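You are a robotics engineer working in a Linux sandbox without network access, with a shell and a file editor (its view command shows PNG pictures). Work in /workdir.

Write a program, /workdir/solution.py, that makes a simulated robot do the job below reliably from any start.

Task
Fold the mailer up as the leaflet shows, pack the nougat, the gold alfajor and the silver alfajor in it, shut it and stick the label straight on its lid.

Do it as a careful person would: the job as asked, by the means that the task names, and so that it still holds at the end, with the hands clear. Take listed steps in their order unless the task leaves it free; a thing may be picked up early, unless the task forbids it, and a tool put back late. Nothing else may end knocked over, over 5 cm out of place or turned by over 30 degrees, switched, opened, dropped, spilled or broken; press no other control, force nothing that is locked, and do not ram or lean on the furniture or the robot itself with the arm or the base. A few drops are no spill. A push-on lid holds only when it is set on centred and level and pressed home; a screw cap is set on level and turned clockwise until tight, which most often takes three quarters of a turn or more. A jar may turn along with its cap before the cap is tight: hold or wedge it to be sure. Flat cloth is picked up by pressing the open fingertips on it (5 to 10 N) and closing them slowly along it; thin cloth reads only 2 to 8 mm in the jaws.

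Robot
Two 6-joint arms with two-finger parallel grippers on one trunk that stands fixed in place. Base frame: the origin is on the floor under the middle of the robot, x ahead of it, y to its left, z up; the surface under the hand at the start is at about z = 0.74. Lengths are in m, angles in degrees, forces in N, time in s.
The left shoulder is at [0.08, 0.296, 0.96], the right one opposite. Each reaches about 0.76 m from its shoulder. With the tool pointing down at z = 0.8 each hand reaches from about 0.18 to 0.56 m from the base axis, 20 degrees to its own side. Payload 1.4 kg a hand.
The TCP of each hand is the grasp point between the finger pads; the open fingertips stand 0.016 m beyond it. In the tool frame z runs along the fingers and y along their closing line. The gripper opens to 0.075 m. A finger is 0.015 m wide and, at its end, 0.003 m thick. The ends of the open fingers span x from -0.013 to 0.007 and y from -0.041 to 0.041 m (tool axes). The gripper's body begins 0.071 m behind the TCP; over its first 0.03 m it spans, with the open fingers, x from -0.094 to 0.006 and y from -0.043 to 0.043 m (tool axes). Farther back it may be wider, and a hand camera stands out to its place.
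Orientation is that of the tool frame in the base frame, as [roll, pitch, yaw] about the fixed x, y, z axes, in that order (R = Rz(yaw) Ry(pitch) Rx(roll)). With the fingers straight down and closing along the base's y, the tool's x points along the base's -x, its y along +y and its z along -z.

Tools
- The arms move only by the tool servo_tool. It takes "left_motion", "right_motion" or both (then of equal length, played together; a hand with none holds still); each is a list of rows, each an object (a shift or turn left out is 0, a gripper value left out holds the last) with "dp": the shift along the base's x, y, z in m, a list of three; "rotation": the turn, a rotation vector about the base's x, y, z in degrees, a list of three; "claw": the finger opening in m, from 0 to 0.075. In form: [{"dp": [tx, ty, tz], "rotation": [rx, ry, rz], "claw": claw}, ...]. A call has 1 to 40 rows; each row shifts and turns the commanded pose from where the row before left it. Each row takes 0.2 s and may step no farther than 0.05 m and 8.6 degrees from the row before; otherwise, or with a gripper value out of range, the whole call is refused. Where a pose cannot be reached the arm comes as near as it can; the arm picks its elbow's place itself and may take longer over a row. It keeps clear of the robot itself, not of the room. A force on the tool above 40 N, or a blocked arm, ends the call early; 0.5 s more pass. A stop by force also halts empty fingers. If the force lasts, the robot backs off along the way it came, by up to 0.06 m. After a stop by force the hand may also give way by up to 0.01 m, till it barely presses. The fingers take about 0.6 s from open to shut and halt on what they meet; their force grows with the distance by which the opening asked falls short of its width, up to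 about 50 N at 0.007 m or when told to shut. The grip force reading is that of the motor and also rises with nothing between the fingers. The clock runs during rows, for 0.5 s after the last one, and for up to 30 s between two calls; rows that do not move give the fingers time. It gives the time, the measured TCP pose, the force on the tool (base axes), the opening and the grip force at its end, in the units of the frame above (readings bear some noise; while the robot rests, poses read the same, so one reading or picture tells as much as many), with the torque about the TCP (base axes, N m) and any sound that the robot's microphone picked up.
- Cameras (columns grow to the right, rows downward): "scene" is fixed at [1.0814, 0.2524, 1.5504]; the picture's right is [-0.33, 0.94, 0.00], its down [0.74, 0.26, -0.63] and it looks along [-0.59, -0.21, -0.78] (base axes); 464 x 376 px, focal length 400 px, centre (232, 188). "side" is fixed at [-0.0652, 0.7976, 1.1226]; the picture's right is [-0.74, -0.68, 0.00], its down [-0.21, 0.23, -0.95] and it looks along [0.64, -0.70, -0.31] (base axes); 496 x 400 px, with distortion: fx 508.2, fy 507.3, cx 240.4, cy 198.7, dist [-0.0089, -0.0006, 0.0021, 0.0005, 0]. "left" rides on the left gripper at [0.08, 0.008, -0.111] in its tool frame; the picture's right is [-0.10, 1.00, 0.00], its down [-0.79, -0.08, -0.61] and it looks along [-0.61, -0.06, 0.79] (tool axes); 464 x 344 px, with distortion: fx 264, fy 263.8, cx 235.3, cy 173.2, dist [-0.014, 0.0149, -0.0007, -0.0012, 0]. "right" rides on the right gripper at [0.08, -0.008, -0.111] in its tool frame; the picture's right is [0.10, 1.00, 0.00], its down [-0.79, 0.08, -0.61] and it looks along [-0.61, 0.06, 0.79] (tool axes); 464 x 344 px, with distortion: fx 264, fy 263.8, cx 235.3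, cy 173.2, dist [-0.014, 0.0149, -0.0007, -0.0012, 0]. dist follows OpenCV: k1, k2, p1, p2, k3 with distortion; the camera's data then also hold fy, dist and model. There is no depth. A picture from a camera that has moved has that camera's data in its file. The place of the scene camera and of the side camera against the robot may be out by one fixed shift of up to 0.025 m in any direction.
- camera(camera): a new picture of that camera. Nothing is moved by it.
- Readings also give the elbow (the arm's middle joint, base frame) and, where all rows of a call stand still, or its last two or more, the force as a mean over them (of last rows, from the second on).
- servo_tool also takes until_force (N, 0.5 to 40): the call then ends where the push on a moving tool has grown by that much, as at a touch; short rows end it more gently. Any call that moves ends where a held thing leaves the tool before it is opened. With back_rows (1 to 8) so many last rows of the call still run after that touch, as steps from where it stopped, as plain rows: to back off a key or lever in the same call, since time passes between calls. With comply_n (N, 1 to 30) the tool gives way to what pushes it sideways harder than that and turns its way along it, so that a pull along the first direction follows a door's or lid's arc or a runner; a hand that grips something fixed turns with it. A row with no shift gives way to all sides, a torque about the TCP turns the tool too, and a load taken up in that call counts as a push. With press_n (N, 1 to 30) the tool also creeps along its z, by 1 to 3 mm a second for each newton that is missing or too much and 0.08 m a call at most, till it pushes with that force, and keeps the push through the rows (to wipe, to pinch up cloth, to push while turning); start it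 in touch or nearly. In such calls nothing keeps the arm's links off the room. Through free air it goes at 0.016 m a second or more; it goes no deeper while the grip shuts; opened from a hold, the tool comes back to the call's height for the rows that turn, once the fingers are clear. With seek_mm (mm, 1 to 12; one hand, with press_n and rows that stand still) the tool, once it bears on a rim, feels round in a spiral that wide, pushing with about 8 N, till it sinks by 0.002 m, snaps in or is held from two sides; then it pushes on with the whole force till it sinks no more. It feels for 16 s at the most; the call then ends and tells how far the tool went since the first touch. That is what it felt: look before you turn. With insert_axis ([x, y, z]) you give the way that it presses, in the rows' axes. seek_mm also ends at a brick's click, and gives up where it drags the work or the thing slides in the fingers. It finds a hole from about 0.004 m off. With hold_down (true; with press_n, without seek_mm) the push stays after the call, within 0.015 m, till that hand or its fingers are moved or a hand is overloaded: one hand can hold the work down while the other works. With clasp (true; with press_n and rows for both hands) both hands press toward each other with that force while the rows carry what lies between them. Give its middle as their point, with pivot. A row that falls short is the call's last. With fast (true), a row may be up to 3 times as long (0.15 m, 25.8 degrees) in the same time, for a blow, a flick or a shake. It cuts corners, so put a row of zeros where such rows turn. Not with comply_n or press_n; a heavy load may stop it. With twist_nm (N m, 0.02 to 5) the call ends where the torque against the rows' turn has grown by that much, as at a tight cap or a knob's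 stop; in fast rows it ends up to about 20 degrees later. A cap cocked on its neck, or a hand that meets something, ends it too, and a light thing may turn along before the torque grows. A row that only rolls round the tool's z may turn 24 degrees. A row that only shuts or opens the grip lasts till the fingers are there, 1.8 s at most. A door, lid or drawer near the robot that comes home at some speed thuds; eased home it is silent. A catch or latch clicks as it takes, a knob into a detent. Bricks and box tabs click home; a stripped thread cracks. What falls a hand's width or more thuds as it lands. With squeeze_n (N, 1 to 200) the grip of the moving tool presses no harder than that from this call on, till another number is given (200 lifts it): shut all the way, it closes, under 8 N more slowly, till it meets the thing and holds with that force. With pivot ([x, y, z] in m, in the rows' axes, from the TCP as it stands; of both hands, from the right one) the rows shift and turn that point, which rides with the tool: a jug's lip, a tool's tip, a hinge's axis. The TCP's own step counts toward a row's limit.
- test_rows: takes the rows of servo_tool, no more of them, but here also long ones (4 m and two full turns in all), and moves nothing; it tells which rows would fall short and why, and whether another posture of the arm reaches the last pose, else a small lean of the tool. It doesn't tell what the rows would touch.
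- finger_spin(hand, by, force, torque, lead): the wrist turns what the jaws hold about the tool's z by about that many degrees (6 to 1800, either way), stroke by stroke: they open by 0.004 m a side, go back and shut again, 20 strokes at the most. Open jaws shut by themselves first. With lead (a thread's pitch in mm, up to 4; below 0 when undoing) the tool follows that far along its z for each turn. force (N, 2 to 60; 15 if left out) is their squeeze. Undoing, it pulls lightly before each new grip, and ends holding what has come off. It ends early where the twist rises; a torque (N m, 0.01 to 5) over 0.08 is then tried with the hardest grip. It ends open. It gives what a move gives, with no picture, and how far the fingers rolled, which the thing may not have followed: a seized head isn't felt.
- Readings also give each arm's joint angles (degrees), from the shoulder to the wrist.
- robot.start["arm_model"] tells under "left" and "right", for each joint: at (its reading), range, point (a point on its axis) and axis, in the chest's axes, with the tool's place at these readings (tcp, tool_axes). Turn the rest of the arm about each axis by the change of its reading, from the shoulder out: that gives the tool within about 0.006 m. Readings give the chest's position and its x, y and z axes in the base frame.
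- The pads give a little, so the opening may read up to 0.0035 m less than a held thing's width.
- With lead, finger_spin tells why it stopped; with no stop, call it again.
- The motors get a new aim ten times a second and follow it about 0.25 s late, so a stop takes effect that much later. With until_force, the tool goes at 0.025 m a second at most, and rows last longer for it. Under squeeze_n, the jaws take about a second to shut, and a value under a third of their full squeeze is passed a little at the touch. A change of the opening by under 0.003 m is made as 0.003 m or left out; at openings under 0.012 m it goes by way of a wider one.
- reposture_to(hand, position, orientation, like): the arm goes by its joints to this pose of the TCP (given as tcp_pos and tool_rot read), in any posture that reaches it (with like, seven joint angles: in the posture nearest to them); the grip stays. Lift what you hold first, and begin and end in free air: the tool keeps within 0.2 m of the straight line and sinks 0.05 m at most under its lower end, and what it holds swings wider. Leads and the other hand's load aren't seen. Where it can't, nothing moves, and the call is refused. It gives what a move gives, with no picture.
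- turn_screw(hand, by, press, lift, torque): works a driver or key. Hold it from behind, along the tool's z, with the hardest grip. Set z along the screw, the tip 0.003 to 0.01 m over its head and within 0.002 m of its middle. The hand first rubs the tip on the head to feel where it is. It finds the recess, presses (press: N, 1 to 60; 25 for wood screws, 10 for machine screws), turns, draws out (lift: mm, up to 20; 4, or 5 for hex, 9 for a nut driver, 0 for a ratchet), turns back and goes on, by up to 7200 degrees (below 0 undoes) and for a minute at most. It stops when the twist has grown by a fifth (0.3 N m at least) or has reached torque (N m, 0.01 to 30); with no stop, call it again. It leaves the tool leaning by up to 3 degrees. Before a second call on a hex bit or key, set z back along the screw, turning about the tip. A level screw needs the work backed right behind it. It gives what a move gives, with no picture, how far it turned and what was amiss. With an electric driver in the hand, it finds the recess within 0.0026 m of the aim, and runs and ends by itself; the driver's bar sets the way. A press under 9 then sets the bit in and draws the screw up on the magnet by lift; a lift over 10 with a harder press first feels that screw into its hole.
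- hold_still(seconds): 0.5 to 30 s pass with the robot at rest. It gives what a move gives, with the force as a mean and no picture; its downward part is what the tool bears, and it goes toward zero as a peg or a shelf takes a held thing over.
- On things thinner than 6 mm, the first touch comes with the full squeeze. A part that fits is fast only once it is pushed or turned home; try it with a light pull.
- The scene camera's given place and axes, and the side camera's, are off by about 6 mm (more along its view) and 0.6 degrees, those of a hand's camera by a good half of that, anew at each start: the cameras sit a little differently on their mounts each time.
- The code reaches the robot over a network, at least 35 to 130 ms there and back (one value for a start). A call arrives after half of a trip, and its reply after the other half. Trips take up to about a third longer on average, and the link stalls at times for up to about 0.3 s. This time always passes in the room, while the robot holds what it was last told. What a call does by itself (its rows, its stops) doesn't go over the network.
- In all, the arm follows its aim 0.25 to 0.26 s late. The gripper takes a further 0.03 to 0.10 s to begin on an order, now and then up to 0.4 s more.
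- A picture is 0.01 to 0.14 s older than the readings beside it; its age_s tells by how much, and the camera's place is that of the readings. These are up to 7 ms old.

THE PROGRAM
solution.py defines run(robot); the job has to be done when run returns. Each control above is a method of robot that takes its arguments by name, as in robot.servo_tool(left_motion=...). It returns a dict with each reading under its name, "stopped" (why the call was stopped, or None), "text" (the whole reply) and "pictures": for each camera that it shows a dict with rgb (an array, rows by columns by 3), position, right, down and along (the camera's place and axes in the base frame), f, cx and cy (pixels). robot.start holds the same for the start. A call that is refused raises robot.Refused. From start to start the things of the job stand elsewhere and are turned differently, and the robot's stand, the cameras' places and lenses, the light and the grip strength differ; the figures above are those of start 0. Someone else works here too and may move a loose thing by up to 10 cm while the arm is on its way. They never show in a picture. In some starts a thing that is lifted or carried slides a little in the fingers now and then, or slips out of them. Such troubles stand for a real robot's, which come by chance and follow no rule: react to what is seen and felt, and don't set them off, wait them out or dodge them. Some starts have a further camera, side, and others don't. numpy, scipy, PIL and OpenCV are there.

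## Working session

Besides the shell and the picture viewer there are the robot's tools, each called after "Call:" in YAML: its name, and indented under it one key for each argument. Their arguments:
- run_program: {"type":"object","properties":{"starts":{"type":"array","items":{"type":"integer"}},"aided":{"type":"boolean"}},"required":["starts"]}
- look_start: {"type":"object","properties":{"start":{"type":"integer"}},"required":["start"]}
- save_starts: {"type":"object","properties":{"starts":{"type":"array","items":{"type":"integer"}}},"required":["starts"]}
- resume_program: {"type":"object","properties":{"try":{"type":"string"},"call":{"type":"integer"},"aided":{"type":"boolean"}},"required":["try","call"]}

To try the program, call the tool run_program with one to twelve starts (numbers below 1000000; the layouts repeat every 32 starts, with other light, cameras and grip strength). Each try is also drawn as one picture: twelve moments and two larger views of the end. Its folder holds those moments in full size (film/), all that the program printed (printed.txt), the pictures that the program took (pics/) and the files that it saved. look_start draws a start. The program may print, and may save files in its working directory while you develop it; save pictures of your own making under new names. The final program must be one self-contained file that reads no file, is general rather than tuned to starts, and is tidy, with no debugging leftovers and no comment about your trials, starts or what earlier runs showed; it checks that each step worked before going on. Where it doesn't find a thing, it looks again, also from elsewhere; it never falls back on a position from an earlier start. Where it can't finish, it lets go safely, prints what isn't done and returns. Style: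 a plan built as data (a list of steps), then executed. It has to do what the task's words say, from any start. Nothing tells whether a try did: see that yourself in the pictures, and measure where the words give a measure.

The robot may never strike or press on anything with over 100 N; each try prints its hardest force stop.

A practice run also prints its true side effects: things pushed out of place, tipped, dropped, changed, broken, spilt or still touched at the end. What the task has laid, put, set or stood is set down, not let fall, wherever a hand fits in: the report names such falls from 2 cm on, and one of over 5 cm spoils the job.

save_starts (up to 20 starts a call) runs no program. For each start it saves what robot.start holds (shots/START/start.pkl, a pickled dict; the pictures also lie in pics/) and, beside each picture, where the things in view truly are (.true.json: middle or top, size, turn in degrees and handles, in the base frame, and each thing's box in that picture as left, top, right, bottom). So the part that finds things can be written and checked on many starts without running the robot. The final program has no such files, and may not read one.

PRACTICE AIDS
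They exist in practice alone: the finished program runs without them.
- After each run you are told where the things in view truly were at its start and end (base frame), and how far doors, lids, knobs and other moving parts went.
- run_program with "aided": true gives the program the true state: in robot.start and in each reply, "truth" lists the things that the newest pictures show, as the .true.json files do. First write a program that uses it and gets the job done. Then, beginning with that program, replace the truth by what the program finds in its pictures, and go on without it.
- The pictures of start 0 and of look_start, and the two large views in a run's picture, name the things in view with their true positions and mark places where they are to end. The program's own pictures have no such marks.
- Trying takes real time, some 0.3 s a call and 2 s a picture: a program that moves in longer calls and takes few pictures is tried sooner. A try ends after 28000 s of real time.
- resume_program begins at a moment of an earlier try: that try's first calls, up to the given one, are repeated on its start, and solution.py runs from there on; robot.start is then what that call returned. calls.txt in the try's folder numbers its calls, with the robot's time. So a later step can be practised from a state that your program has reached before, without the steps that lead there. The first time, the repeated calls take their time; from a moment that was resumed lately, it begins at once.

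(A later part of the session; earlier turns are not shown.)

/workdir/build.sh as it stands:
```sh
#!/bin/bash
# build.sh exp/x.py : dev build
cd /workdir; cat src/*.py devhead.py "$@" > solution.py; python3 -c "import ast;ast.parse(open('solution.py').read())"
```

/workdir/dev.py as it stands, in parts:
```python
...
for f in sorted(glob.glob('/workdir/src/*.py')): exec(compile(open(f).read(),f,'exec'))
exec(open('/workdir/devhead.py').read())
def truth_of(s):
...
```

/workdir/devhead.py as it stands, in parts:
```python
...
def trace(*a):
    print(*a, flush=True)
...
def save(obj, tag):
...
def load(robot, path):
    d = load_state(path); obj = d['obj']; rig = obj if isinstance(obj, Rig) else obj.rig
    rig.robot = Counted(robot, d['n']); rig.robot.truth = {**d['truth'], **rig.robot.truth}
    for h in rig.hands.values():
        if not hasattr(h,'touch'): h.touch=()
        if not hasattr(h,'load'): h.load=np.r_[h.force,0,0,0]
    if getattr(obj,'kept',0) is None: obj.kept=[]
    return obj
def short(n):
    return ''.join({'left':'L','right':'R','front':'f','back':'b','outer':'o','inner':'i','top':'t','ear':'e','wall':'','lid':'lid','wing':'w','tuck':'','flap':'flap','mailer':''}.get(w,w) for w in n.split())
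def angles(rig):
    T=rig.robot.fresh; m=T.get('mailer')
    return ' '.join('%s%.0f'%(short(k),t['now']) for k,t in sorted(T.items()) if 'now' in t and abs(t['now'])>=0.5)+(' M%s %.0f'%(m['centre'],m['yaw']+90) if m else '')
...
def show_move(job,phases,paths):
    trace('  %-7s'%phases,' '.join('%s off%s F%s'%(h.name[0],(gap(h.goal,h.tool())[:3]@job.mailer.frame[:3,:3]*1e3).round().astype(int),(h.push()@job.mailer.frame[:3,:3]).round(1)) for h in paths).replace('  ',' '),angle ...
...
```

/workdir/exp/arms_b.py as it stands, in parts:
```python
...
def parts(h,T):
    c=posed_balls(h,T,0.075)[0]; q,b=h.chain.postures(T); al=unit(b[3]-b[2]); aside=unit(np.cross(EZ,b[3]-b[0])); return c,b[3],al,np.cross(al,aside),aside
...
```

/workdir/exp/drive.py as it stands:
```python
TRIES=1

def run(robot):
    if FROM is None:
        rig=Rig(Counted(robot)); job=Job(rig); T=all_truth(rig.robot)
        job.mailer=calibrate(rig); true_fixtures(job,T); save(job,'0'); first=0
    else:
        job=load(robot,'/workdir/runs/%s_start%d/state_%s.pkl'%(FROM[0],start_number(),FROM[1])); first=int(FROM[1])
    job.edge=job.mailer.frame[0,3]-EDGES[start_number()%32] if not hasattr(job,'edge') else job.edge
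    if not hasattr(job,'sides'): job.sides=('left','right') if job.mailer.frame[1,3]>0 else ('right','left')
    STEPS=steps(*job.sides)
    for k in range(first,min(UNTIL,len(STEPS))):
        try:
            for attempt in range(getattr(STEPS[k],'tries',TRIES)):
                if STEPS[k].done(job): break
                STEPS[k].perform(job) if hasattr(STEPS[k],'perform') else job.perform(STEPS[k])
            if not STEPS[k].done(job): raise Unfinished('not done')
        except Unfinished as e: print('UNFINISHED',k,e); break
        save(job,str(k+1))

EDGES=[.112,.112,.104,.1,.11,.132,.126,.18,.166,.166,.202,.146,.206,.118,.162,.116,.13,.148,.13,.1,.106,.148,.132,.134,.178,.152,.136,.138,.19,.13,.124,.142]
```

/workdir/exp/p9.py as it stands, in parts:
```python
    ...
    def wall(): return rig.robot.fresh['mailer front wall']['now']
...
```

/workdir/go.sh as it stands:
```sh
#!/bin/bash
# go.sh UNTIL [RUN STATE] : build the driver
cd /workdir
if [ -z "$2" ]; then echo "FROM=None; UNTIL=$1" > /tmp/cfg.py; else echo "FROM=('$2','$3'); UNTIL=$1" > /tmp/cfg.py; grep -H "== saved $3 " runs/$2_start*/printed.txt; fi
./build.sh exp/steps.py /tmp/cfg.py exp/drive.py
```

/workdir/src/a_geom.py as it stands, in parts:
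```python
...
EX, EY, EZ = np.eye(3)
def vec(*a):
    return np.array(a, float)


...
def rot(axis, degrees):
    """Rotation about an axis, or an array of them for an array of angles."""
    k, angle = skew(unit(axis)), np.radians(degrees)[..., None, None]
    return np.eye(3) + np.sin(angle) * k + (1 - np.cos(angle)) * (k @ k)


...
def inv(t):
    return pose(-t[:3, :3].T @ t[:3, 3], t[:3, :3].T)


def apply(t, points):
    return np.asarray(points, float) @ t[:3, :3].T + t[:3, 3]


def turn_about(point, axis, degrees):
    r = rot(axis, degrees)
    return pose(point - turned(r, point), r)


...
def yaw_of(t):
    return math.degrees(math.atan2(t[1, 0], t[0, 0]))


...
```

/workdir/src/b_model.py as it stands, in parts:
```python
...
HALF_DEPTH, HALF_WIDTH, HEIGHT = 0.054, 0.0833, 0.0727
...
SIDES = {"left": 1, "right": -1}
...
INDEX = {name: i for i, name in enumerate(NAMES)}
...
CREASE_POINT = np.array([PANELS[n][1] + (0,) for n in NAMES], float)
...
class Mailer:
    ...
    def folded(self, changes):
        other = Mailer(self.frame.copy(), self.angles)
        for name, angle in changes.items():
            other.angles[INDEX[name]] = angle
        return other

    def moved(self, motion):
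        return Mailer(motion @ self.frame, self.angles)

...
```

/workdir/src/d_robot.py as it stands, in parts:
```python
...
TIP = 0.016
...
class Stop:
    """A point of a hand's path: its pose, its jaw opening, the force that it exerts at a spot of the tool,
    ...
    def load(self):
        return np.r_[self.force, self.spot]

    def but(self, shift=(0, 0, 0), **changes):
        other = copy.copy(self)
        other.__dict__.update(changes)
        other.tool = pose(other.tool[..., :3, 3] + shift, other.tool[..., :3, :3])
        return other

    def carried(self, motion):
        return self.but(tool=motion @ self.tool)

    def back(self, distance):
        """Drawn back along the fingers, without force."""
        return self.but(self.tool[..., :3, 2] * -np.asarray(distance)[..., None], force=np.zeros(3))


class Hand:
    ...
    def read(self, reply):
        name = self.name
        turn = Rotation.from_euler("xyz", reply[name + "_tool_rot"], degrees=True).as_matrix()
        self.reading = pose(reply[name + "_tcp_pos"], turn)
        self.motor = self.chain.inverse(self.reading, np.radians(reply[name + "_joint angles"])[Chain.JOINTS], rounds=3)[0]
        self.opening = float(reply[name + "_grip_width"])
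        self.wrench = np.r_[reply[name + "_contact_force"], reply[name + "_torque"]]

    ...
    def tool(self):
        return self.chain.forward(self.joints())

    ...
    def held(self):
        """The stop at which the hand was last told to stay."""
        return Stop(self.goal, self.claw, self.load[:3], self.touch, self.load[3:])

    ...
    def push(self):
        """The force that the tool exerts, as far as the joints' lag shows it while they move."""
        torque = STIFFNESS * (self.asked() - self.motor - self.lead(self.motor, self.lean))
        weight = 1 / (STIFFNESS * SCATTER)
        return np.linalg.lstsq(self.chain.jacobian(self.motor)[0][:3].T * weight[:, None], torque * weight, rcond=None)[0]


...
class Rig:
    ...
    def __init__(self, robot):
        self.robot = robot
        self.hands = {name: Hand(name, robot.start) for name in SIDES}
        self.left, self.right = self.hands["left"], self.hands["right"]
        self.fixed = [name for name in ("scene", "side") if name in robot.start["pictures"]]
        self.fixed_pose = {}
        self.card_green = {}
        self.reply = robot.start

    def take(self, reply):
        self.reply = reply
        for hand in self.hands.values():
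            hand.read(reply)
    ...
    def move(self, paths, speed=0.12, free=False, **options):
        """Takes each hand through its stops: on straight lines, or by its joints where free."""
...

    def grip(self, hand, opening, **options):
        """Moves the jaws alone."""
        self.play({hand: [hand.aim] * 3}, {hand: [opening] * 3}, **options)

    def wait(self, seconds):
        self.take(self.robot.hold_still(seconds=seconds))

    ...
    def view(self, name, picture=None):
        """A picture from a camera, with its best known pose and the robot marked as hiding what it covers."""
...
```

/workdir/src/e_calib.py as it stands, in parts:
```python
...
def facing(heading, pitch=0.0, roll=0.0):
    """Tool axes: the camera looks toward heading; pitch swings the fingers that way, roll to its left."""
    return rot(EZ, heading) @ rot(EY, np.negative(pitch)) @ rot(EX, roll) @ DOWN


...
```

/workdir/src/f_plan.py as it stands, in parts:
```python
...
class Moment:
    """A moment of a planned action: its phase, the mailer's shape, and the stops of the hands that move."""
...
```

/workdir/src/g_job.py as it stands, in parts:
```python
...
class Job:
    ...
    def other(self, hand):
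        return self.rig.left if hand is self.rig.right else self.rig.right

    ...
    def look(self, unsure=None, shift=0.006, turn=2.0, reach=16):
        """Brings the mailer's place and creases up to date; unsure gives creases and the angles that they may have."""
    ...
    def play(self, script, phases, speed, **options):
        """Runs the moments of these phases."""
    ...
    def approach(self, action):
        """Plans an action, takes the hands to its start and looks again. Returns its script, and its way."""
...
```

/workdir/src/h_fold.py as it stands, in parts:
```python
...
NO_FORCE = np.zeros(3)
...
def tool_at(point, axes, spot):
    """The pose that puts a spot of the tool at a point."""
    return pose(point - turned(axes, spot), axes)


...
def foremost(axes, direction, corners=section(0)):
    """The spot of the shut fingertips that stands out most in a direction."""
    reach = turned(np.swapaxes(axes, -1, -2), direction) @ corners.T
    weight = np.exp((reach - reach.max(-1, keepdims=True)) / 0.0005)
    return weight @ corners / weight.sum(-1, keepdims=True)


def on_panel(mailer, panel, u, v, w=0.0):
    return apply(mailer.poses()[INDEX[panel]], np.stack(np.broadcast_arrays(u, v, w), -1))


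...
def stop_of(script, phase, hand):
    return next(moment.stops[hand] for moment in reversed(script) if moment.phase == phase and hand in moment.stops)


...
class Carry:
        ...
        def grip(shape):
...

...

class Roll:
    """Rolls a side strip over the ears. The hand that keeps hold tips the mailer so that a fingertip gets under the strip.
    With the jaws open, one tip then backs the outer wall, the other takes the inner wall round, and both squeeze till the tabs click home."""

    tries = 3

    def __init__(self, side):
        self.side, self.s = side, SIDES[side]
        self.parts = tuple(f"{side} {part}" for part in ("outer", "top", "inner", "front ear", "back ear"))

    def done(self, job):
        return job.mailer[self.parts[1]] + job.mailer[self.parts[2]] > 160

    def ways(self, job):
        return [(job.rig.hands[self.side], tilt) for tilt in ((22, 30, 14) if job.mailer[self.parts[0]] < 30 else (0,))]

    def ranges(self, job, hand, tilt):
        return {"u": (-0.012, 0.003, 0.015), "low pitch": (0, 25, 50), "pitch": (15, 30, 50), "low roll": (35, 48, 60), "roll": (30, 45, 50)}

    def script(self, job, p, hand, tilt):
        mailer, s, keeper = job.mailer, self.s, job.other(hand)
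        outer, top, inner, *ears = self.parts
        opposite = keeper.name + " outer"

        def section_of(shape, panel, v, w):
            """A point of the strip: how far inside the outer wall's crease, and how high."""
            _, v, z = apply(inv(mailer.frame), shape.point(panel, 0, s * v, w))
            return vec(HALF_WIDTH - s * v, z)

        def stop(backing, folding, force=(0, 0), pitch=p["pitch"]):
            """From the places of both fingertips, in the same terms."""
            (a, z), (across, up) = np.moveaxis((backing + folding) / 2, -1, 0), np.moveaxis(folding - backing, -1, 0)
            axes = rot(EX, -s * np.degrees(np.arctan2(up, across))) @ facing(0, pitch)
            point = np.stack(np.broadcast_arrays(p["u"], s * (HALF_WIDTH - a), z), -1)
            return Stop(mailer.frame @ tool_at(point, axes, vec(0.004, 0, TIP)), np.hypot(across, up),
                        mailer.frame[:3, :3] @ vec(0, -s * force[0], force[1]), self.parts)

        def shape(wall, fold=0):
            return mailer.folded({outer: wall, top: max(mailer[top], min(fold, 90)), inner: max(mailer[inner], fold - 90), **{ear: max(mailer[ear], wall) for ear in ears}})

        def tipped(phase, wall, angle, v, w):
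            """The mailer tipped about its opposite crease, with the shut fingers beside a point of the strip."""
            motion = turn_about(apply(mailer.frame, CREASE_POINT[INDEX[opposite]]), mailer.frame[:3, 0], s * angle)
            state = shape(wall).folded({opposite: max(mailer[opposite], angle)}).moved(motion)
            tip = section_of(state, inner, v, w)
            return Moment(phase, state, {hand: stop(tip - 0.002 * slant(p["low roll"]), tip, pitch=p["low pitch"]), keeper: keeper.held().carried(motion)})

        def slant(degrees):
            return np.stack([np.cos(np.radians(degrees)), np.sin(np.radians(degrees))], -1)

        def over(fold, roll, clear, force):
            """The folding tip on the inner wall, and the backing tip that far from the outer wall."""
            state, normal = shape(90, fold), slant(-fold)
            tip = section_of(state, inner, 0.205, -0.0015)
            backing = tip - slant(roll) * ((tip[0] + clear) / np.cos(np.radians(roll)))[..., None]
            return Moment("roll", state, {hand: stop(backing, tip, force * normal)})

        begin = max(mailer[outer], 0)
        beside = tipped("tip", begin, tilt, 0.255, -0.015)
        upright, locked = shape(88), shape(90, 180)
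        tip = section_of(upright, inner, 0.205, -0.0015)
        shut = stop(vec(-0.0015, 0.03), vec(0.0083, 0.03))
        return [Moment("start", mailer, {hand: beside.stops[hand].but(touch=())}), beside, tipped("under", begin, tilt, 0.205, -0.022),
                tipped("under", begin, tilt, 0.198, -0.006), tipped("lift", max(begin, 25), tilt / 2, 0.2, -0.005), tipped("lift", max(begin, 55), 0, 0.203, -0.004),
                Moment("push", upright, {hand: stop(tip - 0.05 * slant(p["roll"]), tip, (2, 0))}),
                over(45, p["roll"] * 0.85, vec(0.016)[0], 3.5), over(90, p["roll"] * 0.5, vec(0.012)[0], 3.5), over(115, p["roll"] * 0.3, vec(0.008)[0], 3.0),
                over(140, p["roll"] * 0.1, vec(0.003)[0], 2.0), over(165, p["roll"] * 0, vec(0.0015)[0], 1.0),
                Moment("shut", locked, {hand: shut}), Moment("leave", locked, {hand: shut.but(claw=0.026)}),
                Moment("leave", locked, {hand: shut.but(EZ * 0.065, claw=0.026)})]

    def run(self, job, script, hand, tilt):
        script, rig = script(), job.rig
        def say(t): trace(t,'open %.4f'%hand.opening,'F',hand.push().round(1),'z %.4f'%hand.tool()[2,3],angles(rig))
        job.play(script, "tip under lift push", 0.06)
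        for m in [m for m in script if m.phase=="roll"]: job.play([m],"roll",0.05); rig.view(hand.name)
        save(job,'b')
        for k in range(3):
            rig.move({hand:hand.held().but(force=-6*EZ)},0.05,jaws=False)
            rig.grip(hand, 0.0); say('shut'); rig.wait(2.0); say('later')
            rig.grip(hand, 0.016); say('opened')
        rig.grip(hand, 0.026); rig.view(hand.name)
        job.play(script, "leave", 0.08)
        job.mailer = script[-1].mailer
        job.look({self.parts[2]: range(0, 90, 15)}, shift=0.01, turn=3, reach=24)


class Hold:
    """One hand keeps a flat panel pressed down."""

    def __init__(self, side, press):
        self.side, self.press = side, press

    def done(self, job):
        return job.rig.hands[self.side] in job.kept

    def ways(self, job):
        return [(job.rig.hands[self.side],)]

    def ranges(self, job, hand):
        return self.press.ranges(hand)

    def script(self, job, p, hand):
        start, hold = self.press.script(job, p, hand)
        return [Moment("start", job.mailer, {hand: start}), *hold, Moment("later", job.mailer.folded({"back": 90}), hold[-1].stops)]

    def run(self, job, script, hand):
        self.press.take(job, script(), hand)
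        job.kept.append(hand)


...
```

```bash
cd /workdir; python3 - <<'E'
from PIL import Image
ims=[Image.open(f'runs/044_start14/pics/{n}.png').rotate(180) for n in ('333_right','343_right','351_right')]
W=Image.new('RGB',(464*2*2,344*2*2))
for i,im in enumerate(ims): W.paste(im.resize((928,688),Image.LANCZOS),((i%2)*928,(i//2)*688))
W.paste(Image.open('start0/pics/000_left.png').rotate(180).resize((928,688),Image.LANCZOS),(928,688))
W.save('/tmp/a.png')
E
```

```text
(no output)
```

View /tmp/a.png

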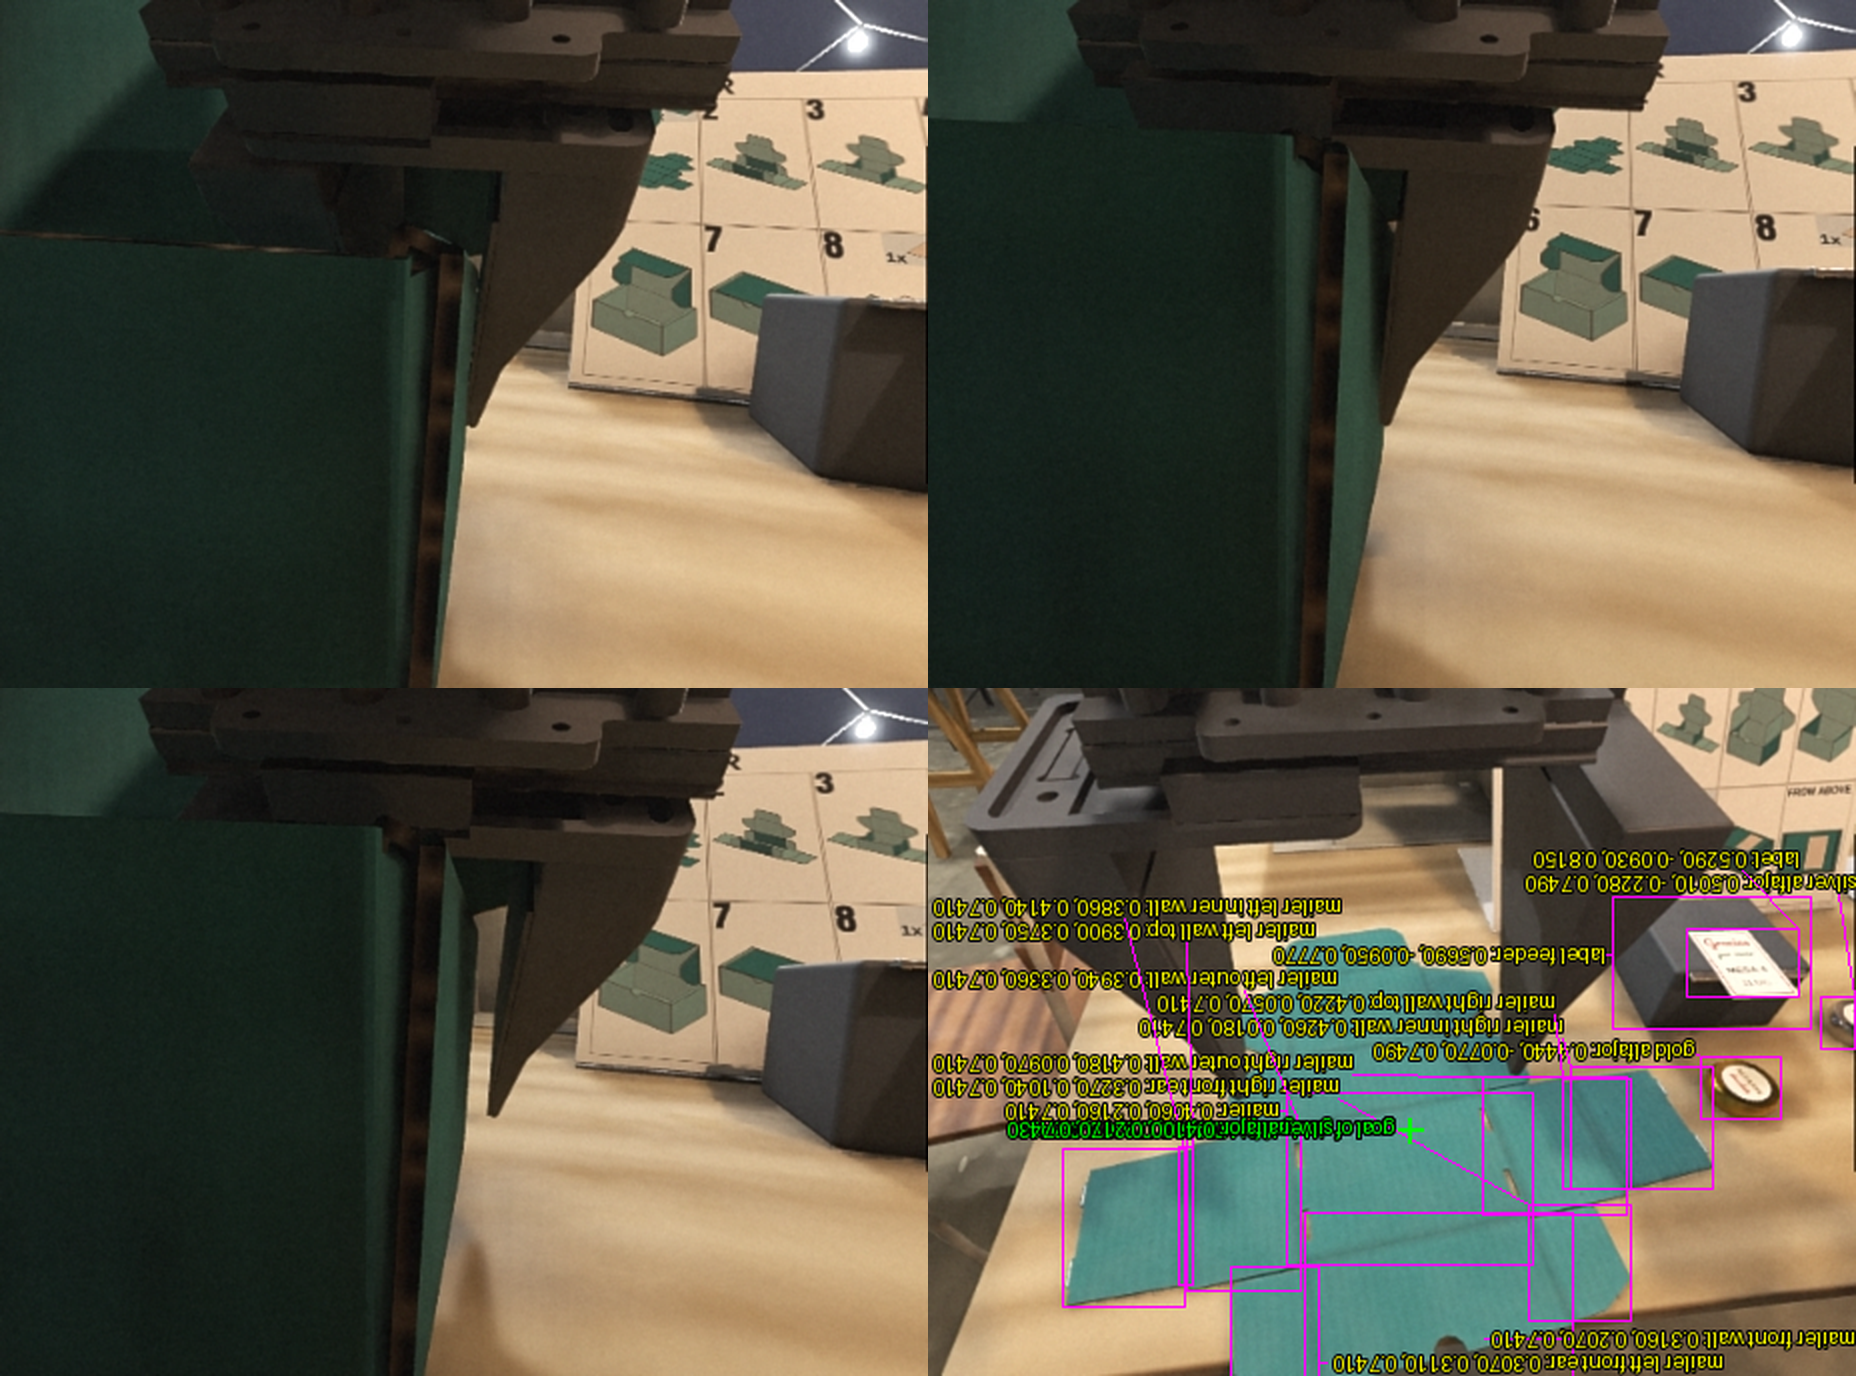

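```bash
cd /workdir; cat > exp/r7.py <<'E'
class PushFront:
    panel='front'
    def ways(self,job): return [(job.rig.left,)]
    def ranges(self,job,hand): return {"v":(0.03,0.07),"heading":(-70,30),"pitch":(0,30,50),"roll":(-30,10)}
    def script(self,job,p,hand):
        m=job.mailer; axes=facing(yaw_of(m.frame)+p["heading"],p["pitch"],p["roll"])
        def at(shape,w,f=0): return Stop(tool_at(on_panel(shape,"front",-0.114,p["v"],w),axes,foremost(axes,m.frame[:3,0])),0.0,f*m.frame[:3,0],("front",))
        up=m.folded({"front":91})
        return [Moment("start",m,{hand:at(m,-0.03)}),Moment("near",m,{hand:at(m,-0.008)}),Moment("push",up,{hand:at(up,-0.0015,3)})]
def run(robot):
    job=load(robot,'/workdir/runs/044_start14/state_b.pkl'); rig=job.rig; hand=rig.right; L=rig.left; F=job.mailer.frame
    def say(t): trace(t,'open %.4f'%hand.opening,'F',hand.push().round(1),'tip',apply(inv(F)@hand.tool(),(0,0,TIP)).round(4),angles(rig))
    def at(u,z,claw,force=0,pitch=46): return Stop(F@tool_at(vec(u,-(HALF_WIDTH-0.0034),z),facing(0,pitch),vec(0.004,0,TIP)),claw,-force*EZ,spot=(0.006,0,-0.071))
    def go(s,**k): rig.move({hand:s},0.04,**k) or rig.move({hand:s},0.04,**k)
    go(at(0.03,0.028,0.013)); say('there')
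    for f in (8,22):
        go(at(0.03,0.02,0.013,f)); say('down %d'%f)
    for q in (6,9,12,16,20):
        rig.grip(hand,0.0,squeeze_n=q); rig.wait(1); say('sq %d'%q)
    for q in (12,8):
        rig.grip(hand,0.0,squeeze_n=q); rig.wait(1); say('sq %d'%q)
    job.mailer=job.mailer.folded({"right outer":90,"right top":70,"right inner":110,"right front ear":90,"right back ear":90})
    job.kept=[hand]
    rig.move({L: Stop(L.goal)}, 0.05); rig.grip(L, L.opening + 0.016); rig.move({L: Stop(L.goal).back(0.05)}, 0.08); rig.view("scene"); say('released')
    save(job,'a')
    sc,way=job.approach(PushFront()); sc=sc()
    job.play(sc,"near",0.06); job.play(sc,"push",0.02); rig.wait(1); rig.view("scene"); say('pushed')
    for f in (6,10):
        rig.move({L:L.held().but(force=f*F[:3,0])},0.02); rig.wait(1); say('pushed %d'%f)
    save(job,'b')
    for q in (5,9,12,16,30,8):
        rig.grip(hand,0.0,squeeze_n=q); rig.wait(1); say('sq %d'%q)
    rig.view("scene"); rig.view("left"); rig.view("side")
E
./build.sh exp/steps.py exp/r7.py
```

```text
(no output)
```

Call:
resume_program:
  try: "044_start14"
  call: 286
  aided: true

```text
start 14: the program ran to its end; ended at 690 s after 48 calls; force stops 0; side effects: sb box right side is still touched; sb box right inner is still touched; sb box front is still touched; sb box right roll is still touched; picture: runs/045_start14/film.png
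truly, at the start (base frame, m): mailer middle [0.456, 0.097, 0.741], turned -85.0 degrees; nougat middle [0.643, 0.29, 0.748], turned -30.0 degrees; mailer inside top [0.46, 0.097, 0.743], turned -85.0 degrees; gold alfajor middle [0.465, -0.243, 0.749], turned -52.0 degrees; silver alfajor middle [0.514, -0.333, 0.749], turned 104.0 degrees; label middle [0.549, -0.16, 0.815], turned -93.0 degrees; mailer front wall middle [0.366, 0.089, 0.741], turned to -0.0 degrees (shut 90.0, open 0.0); mailer left front ear middle [0.358, 0.193, 0.741], turned to -0.0 degrees (shut 90.0, open 0.0); mailer right inner wall middle [0.473, -0.102, 0.741], turned to 0.0 degrees (shut 90.0, open 0.0); mailer left outer wall middle [0.445, 0.216, 0.741], turned to -0.0 degrees (shut 90.0, open 0.0); mailer right front ear middle [0.376, -0.015, 0.741], turned to -0.0 degrees (shut 90.0, open 0.0); mailer right wall top middle [0.469, -0.063, 0.741], turned to 0.0 degrees (shut 90.0, open 0.0); mailer left wall top middle [0.442, 0.256, 0.741], turned to 0.0 degrees (shut 90.0, open 0.0); mailer right outer wall middle [0.466, -0.023, 0.741], turned to -0.0 degrees (shut 90.0, open 0.0); mailer left inner wall middle [0.439, 0.295, 0.741], turned to 0.0 degrees (shut 90.0, open 0.0); label feeder middle [0.59, -0.163, 0.777], turned -93.0 degrees
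truly, at the end (base frame, m): mailer middle [0.422, 0.103, 0.745], turned -86.0 degrees; nougat middle [0.643, 0.29, 0.748], turned -30.0 degrees; mailer inside top [0.426, 0.103, 0.746], turned -86.0 degrees; gold alfajor middle [0.465, -0.243, 0.749], turned -52.0 degrees; silver alfajor middle [0.514, -0.333, 0.749], turned 104.0 degrees; label middle [0.549, -0.16, 0.815], turned -93.0 degrees; mailer right back ear middle [0.458, 0.023, 0.777], turned to 89.5 degrees (shut 90.0, open 0.0); mailer right outer wall middle [0.428, 0.018, 0.778], turned to 89.7 degrees (shut 90.0, open 0.0); mailer right inner wall middle [0.428, 0.024, 0.778], turned to 88.2 degrees (shut 90.0, open 0.0); mailer right wall top middle [0.428, 0.02, 0.814], turned to 92.2 degrees (shut 90.0, open 0.0); mailer right front ear middle [0.399, 0.019, 0.776], turned to 89.5 degrees (shut 90.0, open 0.0); mailer front wall middle [0.369, 0.097, 0.781], turned to 91.1 degrees (shut 90.0, open 0.0); mailer left front ear middle [0.387, 0.182, 0.783], turned to 81.2 degrees (shut 90.0, open 0.0); mailer back wall middle [0.476, 0.105, 0.782], turned to 90.2 degrees (shut 90.0, open 0.0); mailer right lid wing middle [0.483, 0.002, 0.865], turned to 0.3 degrees (shut 90.0, open 0.0); mailer left back ear middle [0.446, 0.186, 0.784], turned to 83.1 degrees (shut 90.0, open 0.0)
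truly, parts that move: mailer front wall turns from 90 (shut) to 0 (open) degrees: -0 at the start, -0 to 91.1 on the way, 91.1 at the end; mailer left front ear turns from 90 (shut) to 0 (open) degrees: -0 at the start, -0 to 81.3 on the way, 81.2 at the end; mailer right inner wall turns from 90 (shut) to 0 (open) degrees: 0 at the start, 0 to 110.1 on the way, 88.2 at the end; mailer left outer wall turns from 90 (shut) to 0 (open) degrees: -0 at the start, -0 to 11.2 on the way, 11.1 at the end; mailer right front ear turns from 90 (shut) to 0 (open) degrees: -0 at the start, -0 to 90.5 on the way, 89.5 at the end; mailer right wall top turns from 90 (shut) to 0 (open) degrees: 0 at the start, -0.1 to 92.3 on the way, 92.2 at the end; mailer left wall top turns from 90 (shut) to 0 (open) degrees: 0 at the start, 0 to 0 on the way, -0 at the end; mailer right outer wall turns from 90 (shut) to 0 (open) degrees: -0 at the start, -0 to 90.2 on the way, 89.7 at the end
] 9
sq 12 open 0.0092 F [  4.9  -0.8 -17.5] tip [ 0.0204 -0.0835  0.015 ] b91 Lbe87 Lfe81 Llidw1 Lo11 Rbe90 Rfe90 Ri106 Ro90 Rt74 M[0.407, 0.108, 0.741] 9
   [303 hold_still] heard: click, click
sq 8 open 0.0092 F [  4.7  -0.8 -17.3] tip [ 0.0204 -0.0836  0.0143] b91 Lbe87 Lfe81 Llidw1 Lo11 Rbe90 Rfe90 Ri100 Ro90 Rt80 M[0.407, 0.108, 0.741] 9
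released open 0.0092 F [  4.5  -0.8 -17.3] tip [ 0.0205 -0.0838  0.014 ] b91 Lbe83 Lfe81 Llidw1 Lo11 Rbe90 Rfe90 Ri95 Ro90 Rt85 M[0.408, 0.108, 0.742] 9
== saved a call 307 sim 640 real 124 {'servo_tool': [13, 34, 0, 629], 'hold_still': [7, 20, 0, 11], 'camera': [1, 1, 1, 0]}
PLAN PushFront front ['left'] cost 0.04 worst 0.17 1 v=0.0367 heading=-70 pitch=31.8 roll=-3.03 call 307
  look [(209, 305), (22, 81), (6, 70)] err -0.3 -3.5 -1.1 f 80/88 b 90/90 Lfe 86/81 Lbe 87/? Rfe 90/90 Rbe 90/90 Ro 90/90 Rt 70/91 Ri 110/90
  near    l off[0 1 0] F[ 0.1 -0.2 -0.6] b90 f88 Lbe83 Lfe81 Rbe90 Rfe90 Ri90 Ro90 Rt91 M[0.408, 0.108, 0.742] 9
  push    l off[1 0 3] F[ 3.7 -1. -2.2] b90 f91 Lbe83 Lfe81 Rbe90 Rfe90 Ri90 Ro90 Rt91 M[0.409, 0.108, 0.742] 9
pushed open 0.0092 F [  4.   -0.9 -16.8] tip [ 0.0216 -0.084   0.0138] b90 f91 Lbe83 Lfe81 Rbe90 Rfe90 Ri90 Ro90 Rt91 M[0.409, 0.108, 0.742] 9
pushed 6 open 0.0092 F [  3.8  -0.8 -16.9] tip [ 0.0221 -0.0854  0.0142] b90 f91 Lbe83 Lfe81 Rbe90 Rfe90 Ri89 Ro90 Rt91 M[0.411, 0.107, 0.743] 8
pushed 10 open 0.0092 F [  3.1  -0.8 -16.4] tip [ 0.023  -0.0887  0.0143] b90 f91 Lbe83 Lfe81 Rbe90 Rfe90 Ri89 Ro90 Rt92 M[0.415, 0.105, 0.744] 6
== saved b call 319 sim 673 real 207 {'servo_tool': [18, 88, 0, 657], 'hold_still': [10, 30, 0, 16], 'camera': [5, 4, 5, 0]}
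sq 5 open 0.0096 F [  2.8  -0.8 -16.1] tip [ 0.0235 -0.0894  0.0142] b90 f91 Lbe83 Lfe81 Rbe90 Rfe90 Ri88 Ro90 Rt92 M[0.417, 0.104, 0.744] 6
sq 9 open 0.0096 F [  2.7  -0.8 -15.9] tip [ 0.0239 -0.0897  0.0143] b90 f91 Lbe83 Lfe81 Rbe90 Rfe90 Ri88 Ro90 Rt92 M[0.418, 0.104, 0.744] 5
sq 12 open 0.0096 F [  2.4  -0.9 -15.7] tip [ 0.0244 -0.0902  0.0145] b90 f91 Lbe83 Lfe81 Rbe90 Rfe90 Ri88 Ro90 Rt92 M[0.419, 0.104, 0.744] 5
sq 16 open 0.0096 F [  2.4  -0.9 -15.7] tip [ 0.0251 -0.0902  0.0154] b90 f91 Lbe83 Lfe81 Rbe90 Rfe90 Ri88 Ro90 Rt92 M[0.42, 0.103, 0.745] 5
sq 30 open 0.0092 F [  2.   -1.  -15.4] tip [ 0.0254 -0.0903  0.0151] b90 f91 Lbe83 Lfe81 Rbe90 Rfe90 Ri88 Ro90 Rt92 M[0.421, 0.103, 0.745] 4
sq 8 open 0.0096 F [  1.8  -1.1 -15. ] tip [ 0.0258 -0.0904  0.0146] b90 f91 Lbe83 Lfe81 Rbe90 Rfe90 Ri88 Ro90 Rt92 M[0.422, 0.103, 0.745] 4
```

```bash
cd /workdir; head -14 runs/045_start14/printed.txt | cut -c1-200; cat runs/045_start14/calls.txt | tail -50 | head -22 | cut -c1-150
```

```text
there open 0.0116 F [ 3.   1.2 -2.6] tip [ 0.0294 -0.0803  0.0355] b91 Lbe86 Lfe81 Llidw1 Lo11 Rbe90 Rfe90 Ri108 Ro90 Rt69 M[0.407, 0.108, 0.741] 9
down 8 open 0.0116 F [ 4.2  0.3 -7.9] tip [ 0.0264 -0.0799  0.0248] b91 Lbe87 Lfe81 Llidw1 Lo11 Rbe90 Rfe90 Ri110 Ro90 Rt68 M[0.407, 0.108, 0.741] 9
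down 22 open 0.0116 F [  5.1  -0.8 -17.5] tip [ 0.02   -0.0824  0.0153] b91 Lbe87 Lfe81 Llidw1 Lo11 Rbe90 Rfe90 Ri108 Ro90 Rt69 M[0.407, 0.108, 0.741] 9
sq 6 open 0.0102 F [  5.1  -0.8 -17.5] tip [ 0.0201 -0.0829  0.0152] b91 Lbe87 Lfe81 Llidw1 Lo11 Rbe90 Rfe90 Ri110 Ro90 Rt69 M[0.407, 0.108, 0.741] 9
sq 9 open 0.0102 F [  5.1  -0.8 -17.5] tip [ 0.0202 -0.083   0.0154] b91 Lbe87 Lfe81 Llidw1 Lo11 Rbe90 Rfe90 Ri110 Ro90 Rt69 M[0.407, 0.108, 0.741] 9
sq 12 open 0.0099 F [  5.1  -0.8 -17.5] tip [ 0.0203 -0.083   0.0154] b91 Lbe87 Lfe81 Llidw1 Lo11 Rbe90 Rfe90 Ri110 Ro90 Rt69 M[0.407, 0.108, 0.741] 9
sq 16 open 0.0096 F [  5.   -0.8 -17.4] tip [ 0.0203 -0.083   0.0154] b91 Lbe87 Lfe81 Llidw1 Lo11 Rbe90 Rfe90 Ri110 Ro90 Rt69 M[0.407, 0.108, 0.741] 9
sq 20 open 0.0089 F [  4.9  -0.8 -17.4] tip [ 0.0204 -0.0835  0.015 ] b91 Lbe87 Lfe81 Llidw1 Lo11 Rbe90 Rfe90 Ri108 Ro90 Rt72 M[0.407, 0.108, 0.741] 9
sq 12 open 0.0092 F [  4.9  -0.8 -17.5] tip [ 0.0204 -0.0835  0.015 ] b91 Lbe87 Lfe81 Llidw1 Lo11 Rbe90 Rfe90 Ri106 Ro90 Rt74 M[0.407, 0.108, 0.741] 9
   [303 hold_still] heard: click, click
sq 8 open 0.0092 F [  4.7  -0.8 -17.3] tip [ 0.0204 -0.0836  0.0143] b91 Lbe87 Lfe81 Llidw1 Lo11 Rbe90 Rfe90 Ri100 Ro90 Rt80 M[0.407, 0.108, 0.741] 9
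released open 0.0092 F [  4.5  -0.8 -17.3] tip [ 0.0205 -0.0838  0.014 ] b91 Lbe83 Lfe81 Llidw1 Lo11 Rbe90 Rfe90 Ri95 Ro90 Rt85 M[0.408, 0.108, 0.742] 9
== saved a call 307 sim 640 real 124 {'servo_tool': [13, 34, 0, 629], 'hold_still': [7, 20, 0, 11], 'camera': [1, 1, 1, 0]}
PLAN PushFront front ['left'] cost 0.04 worst 0.17 1 v=0.0367 heading=-70 pitch=31.8 roll=-3.03 call 307
285 610.7 s servo_tool
286 610.8 s camera
287 611.9 s servo_tool
288 613.1 s servo_tool
289 614.8 s servo_tool
290 616.3 s servo_tool
291 617.9 s hold_still
292 619.1 s servo_tool
293 620.7 s hold_still
294 621.9 s servo_tool
295 623.5 s hold_still
296 624.7 s servo_tool
297 626.3 s hold_still
298 627.5 s servo_tool
299 629.0 s hold_still
300 630.2 s servo_tool
301 631.8 s hold_still
302 633.0 s servo_tool
303 634.6 s hold_still
304 636.3 s servo_tool
305 637.7 s servo_tool
306 639.7 s servo_tool
```

View /workdir/runs/045_start14/film.png

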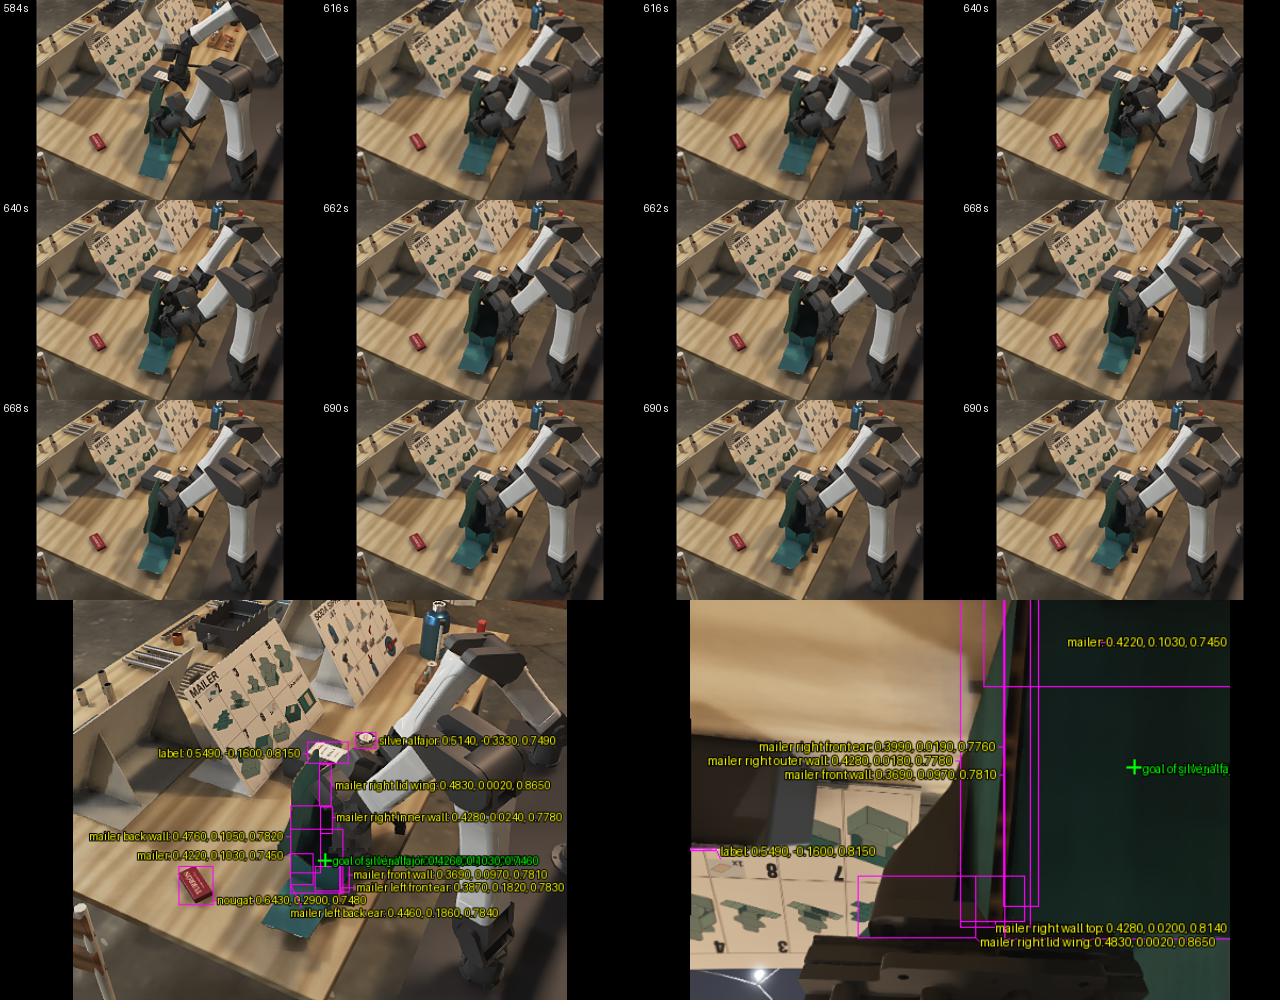

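```bash
cd /workdir; python3 - <<'E'
import re
s=open('src/h_fold.py').read()
a=s.index('class Roll:'); b=s.index('class Hold:')
new='''class Roll:
    """Rolls a side strip over the ears. The hand that keeps hold tips the mailer so that a fingertip gets under the strip.
    With the jaws open, one tip then backs the outer wall and the other takes the inner wall round. The jaws bring the tabs
    over their slots, and the gripper's body presses on the wall till they click home."""

    tries = 3

    def __init__(self, side):
        self.side, self.s, self.clicked = side, SIDES[side], False
        self.parts = tuple(f"{side} {part}" for part in ("outer", "top", "inner", "front ear", "back ear"))

    def done(self, job):
        return self.clicked

    def ways(self, job):
        return [(job.rig.hands[self.side], tilt) for tilt in ((22, 30, 14) if job.mailer[self.parts[0]] < 30 else (0,))]

    def ranges(self, job, hand, tilt):
        return {"low u": (-0.012, 0.01, 0.025), "u": (0.018, 0.026, 0.03), "low pitch": (0, 25, 50), "pitch": (42, 45, 47),
                "low roll": (35, 48, 60), "roll": (30, 45, 50)}

    def script(self, job, p, hand, tilt):
        mailer, s, keeper = job.mailer, self.s, job.other(hand)
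        outer, top, inner, *ears = self.parts
        opposite = keeper.name + " outer"

        def section_of(shape, panel, v, w):
            """A point of the strip: how far inside the outer wall's crease, and how high."""
            _, v, z = apply(inv(mailer.frame), shape.point(panel, 0, s * v, w))
            return vec(HALF_WIDTH - s * v, z)

        def stop(backing, folding, force=(0, 0), low=""):
            """From the places of both fingertips, in the same terms."""
            (a, z), (across, up) = np.moveaxis((backing + folding) / 2, -1, 0), np.moveaxis(folding - backing, -1, 0)
            axes = rot(EX, -s * np.degrees(np.arctan2(up, across))) @ facing(0, p[low + "pitch"])
            point = np.stack(np.broadcast_arrays(p[low + "u"], s * (HALF_WIDTH - a), z), -1)
            return Stop(mailer.frame @ tool_at(point, axes, vec(0.004, 0, TIP)), np.hypot(across, up),
                        mailer.frame[:3, :3] @ vec(0, -s * force[0], force[1]), self.parts)

        def shape(wall, fold=0):
            return mailer.folded({outer: wall, top: max(mailer[top], min(fold, 90)), inner: max(mailer[inner], fold - 90),
                                  **{ear: max(mailer[ear], wall) for ear in ears}})

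        def slant(degrees):
            return np.stack([np.cos(np.radians(degrees)), np.sin(np.radians(degrees))], -1)

        def tipped(phase, wall, angle, v, w):
            """The mailer tipped about its opposite crease, with the shut fingers beside a point of the strip."""
            motion = turn_about(apply(mailer.frame, CREASE_POINT[INDEX[opposite]]), mailer.frame[:3, 0], s * angle)
            state = shape(wall).folded({opposite: max(mailer[opposite], angle)}).moved(motion)
            tip = section_of(state, inner, v, w)
            return Moment(phase, state, {hand: stop(tip - 0.002 * slant(p["low roll"]), tip, low="low "), keeper: keeper.held().carried(motion)})

        def over(fold, share, clear, force):
            """The folding tip on the inner wall, and the backing tip that far from the outer wall."""
            state, way = shape(90, fold), slant(p["roll"] * share)
            tip = section_of(state, inner, 0.205, -0.0015)
            return Moment("roll", state, {hand: stop(tip - way * (tip[0] + clear) / way[..., :1], tip, force * slant(-fold))})

        begin = max(mailer[outer], 0)
        beside = tipped("tip", begin, tilt, 0.255, -0.015)
        upright, locked = shape(88), shape(90, 180).folded({"front": 90})
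        tip = section_of(upright, inner, 0.205, -0.0015)
        shut = stop(vec(-0.003, 0.034), vec(0.01, 0.034))
        return [Moment("start", mailer, {hand: beside.stops[hand].but(touch=())}), beside, tipped("under", begin, tilt, 0.205, -0.022),
                tipped("under", begin, tilt, 0.198, -0.006), tipped("lift", max(begin, 25), tilt / 2, 0.2, -0.005),
                tipped("lift", max(begin, 55), 0, 0.203, -0.004), Moment("push", upright, {hand: stop(tip - 0.05 * slant(p["roll"]), tip, (2, 0))}),
                over(45, 0.85, 0.016, 3.5), over(90, 0.5, 0.012, 3.5), over(115, 0.3, 0.008, 3.0), over(140, 0.1, 0.003, 2.0), over(165, 0, 0.0015, 1.0),
                Moment("shut", locked, {hand: shut}), Moment("leave", locked, {hand: shut.but(claw=0.026)}),
                Moment("leave", locked, {hand: shut.but(EZ * 0.055, claw=0.026)})]

    def run(self, job, script, hand, tilt):
        script, rig = script(), job.rig
        job.play(script, "tip under lift push roll shut", 0.06)
        save(job, "r" + self.side[0])  #dev
        down, clicks = stop_of(script, "shut", hand).but(-EZ * 0.012, spot=(0.02, 0, -0.075)), rig.clicks
        for force in (15, 19, 23, 23):
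            rig.insist({hand: down.but(force=-force * EZ)}, 0.04, jaws=False)
            for squeeze in (28, 3):
                rig.grip(hand, 0.0, squeeze_n=squeeze)
                rig.wait(1.0 if squeeze > 3 else 2.5)
                show_move(job, "sq %d %.4f" % (squeeze, hand.opening), [hand])  #dev
            self.clicked = rig.clicks > clicks
            if self.clicked:
                rig.wait(2.5)
                show_move(job, "home", [hand])  #dev
                break
        rig.insist({hand: down.but(force=NO_FORCE)}, 0.04, jaws=False)
        rig.grip(hand, 0.026, squeeze_n=200)
        job.play(script, "leave", 0.08)
        job.mailer = script[-1].mailer if self.clicked else job.mailer.folded(dict(zip(self.parts, (51, 40, 70))))
        job.look(shift=0.01, turn=3, reach=24)


'''
open('src/h_fold.py','w').write(s[:a]+new+s[b:])
s=open('src/d_robot.py').read()
s=s.replace('''        self.reply = robot.start

    def take(self, reply):
        self.reply = reply
''','''        self.reply, self.clicks = robot.start, 0

    def take(self, reply):
        self.reply = reply
        self.clicks += sum(line.count("click") for line in reply["text"].split("\\n") if line.startswith("heard"))
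''')
s=s.replace('''    def grip(self, hand, opening, **options):''','''    def insist(self, paths, speed, **options):
        """A move that is taken up again if it was cut short."""
        return self.move(paths, speed, **options) or self.move(paths, speed, **options)

    def grip(self, hand, opening, **options):''')
open('src/d_robot.py','w').write(s)
s=open('devhead.py').read()
s=s.replace("    if getattr(obj,'kept',0) is None: obj.kept=[]","    if getattr(obj,'kept',0) is None: obj.kept=[]\n    if not hasattr(rig,'clicks'): rig.clicks=0")
open('devhead.py','w').write(s)
E
./go.sh 18 040 13
```

```text
runs/040_start14/printed.txt:== saved 13 call 279 sim 584 real 484 {'servo_tool': [85, 326, 0, 534], 'reposture_to': [1, 0, 0, 1], 'camera': [60, 42, 60, 0], 'hold_still': [8, 66, 0, 49]}
```

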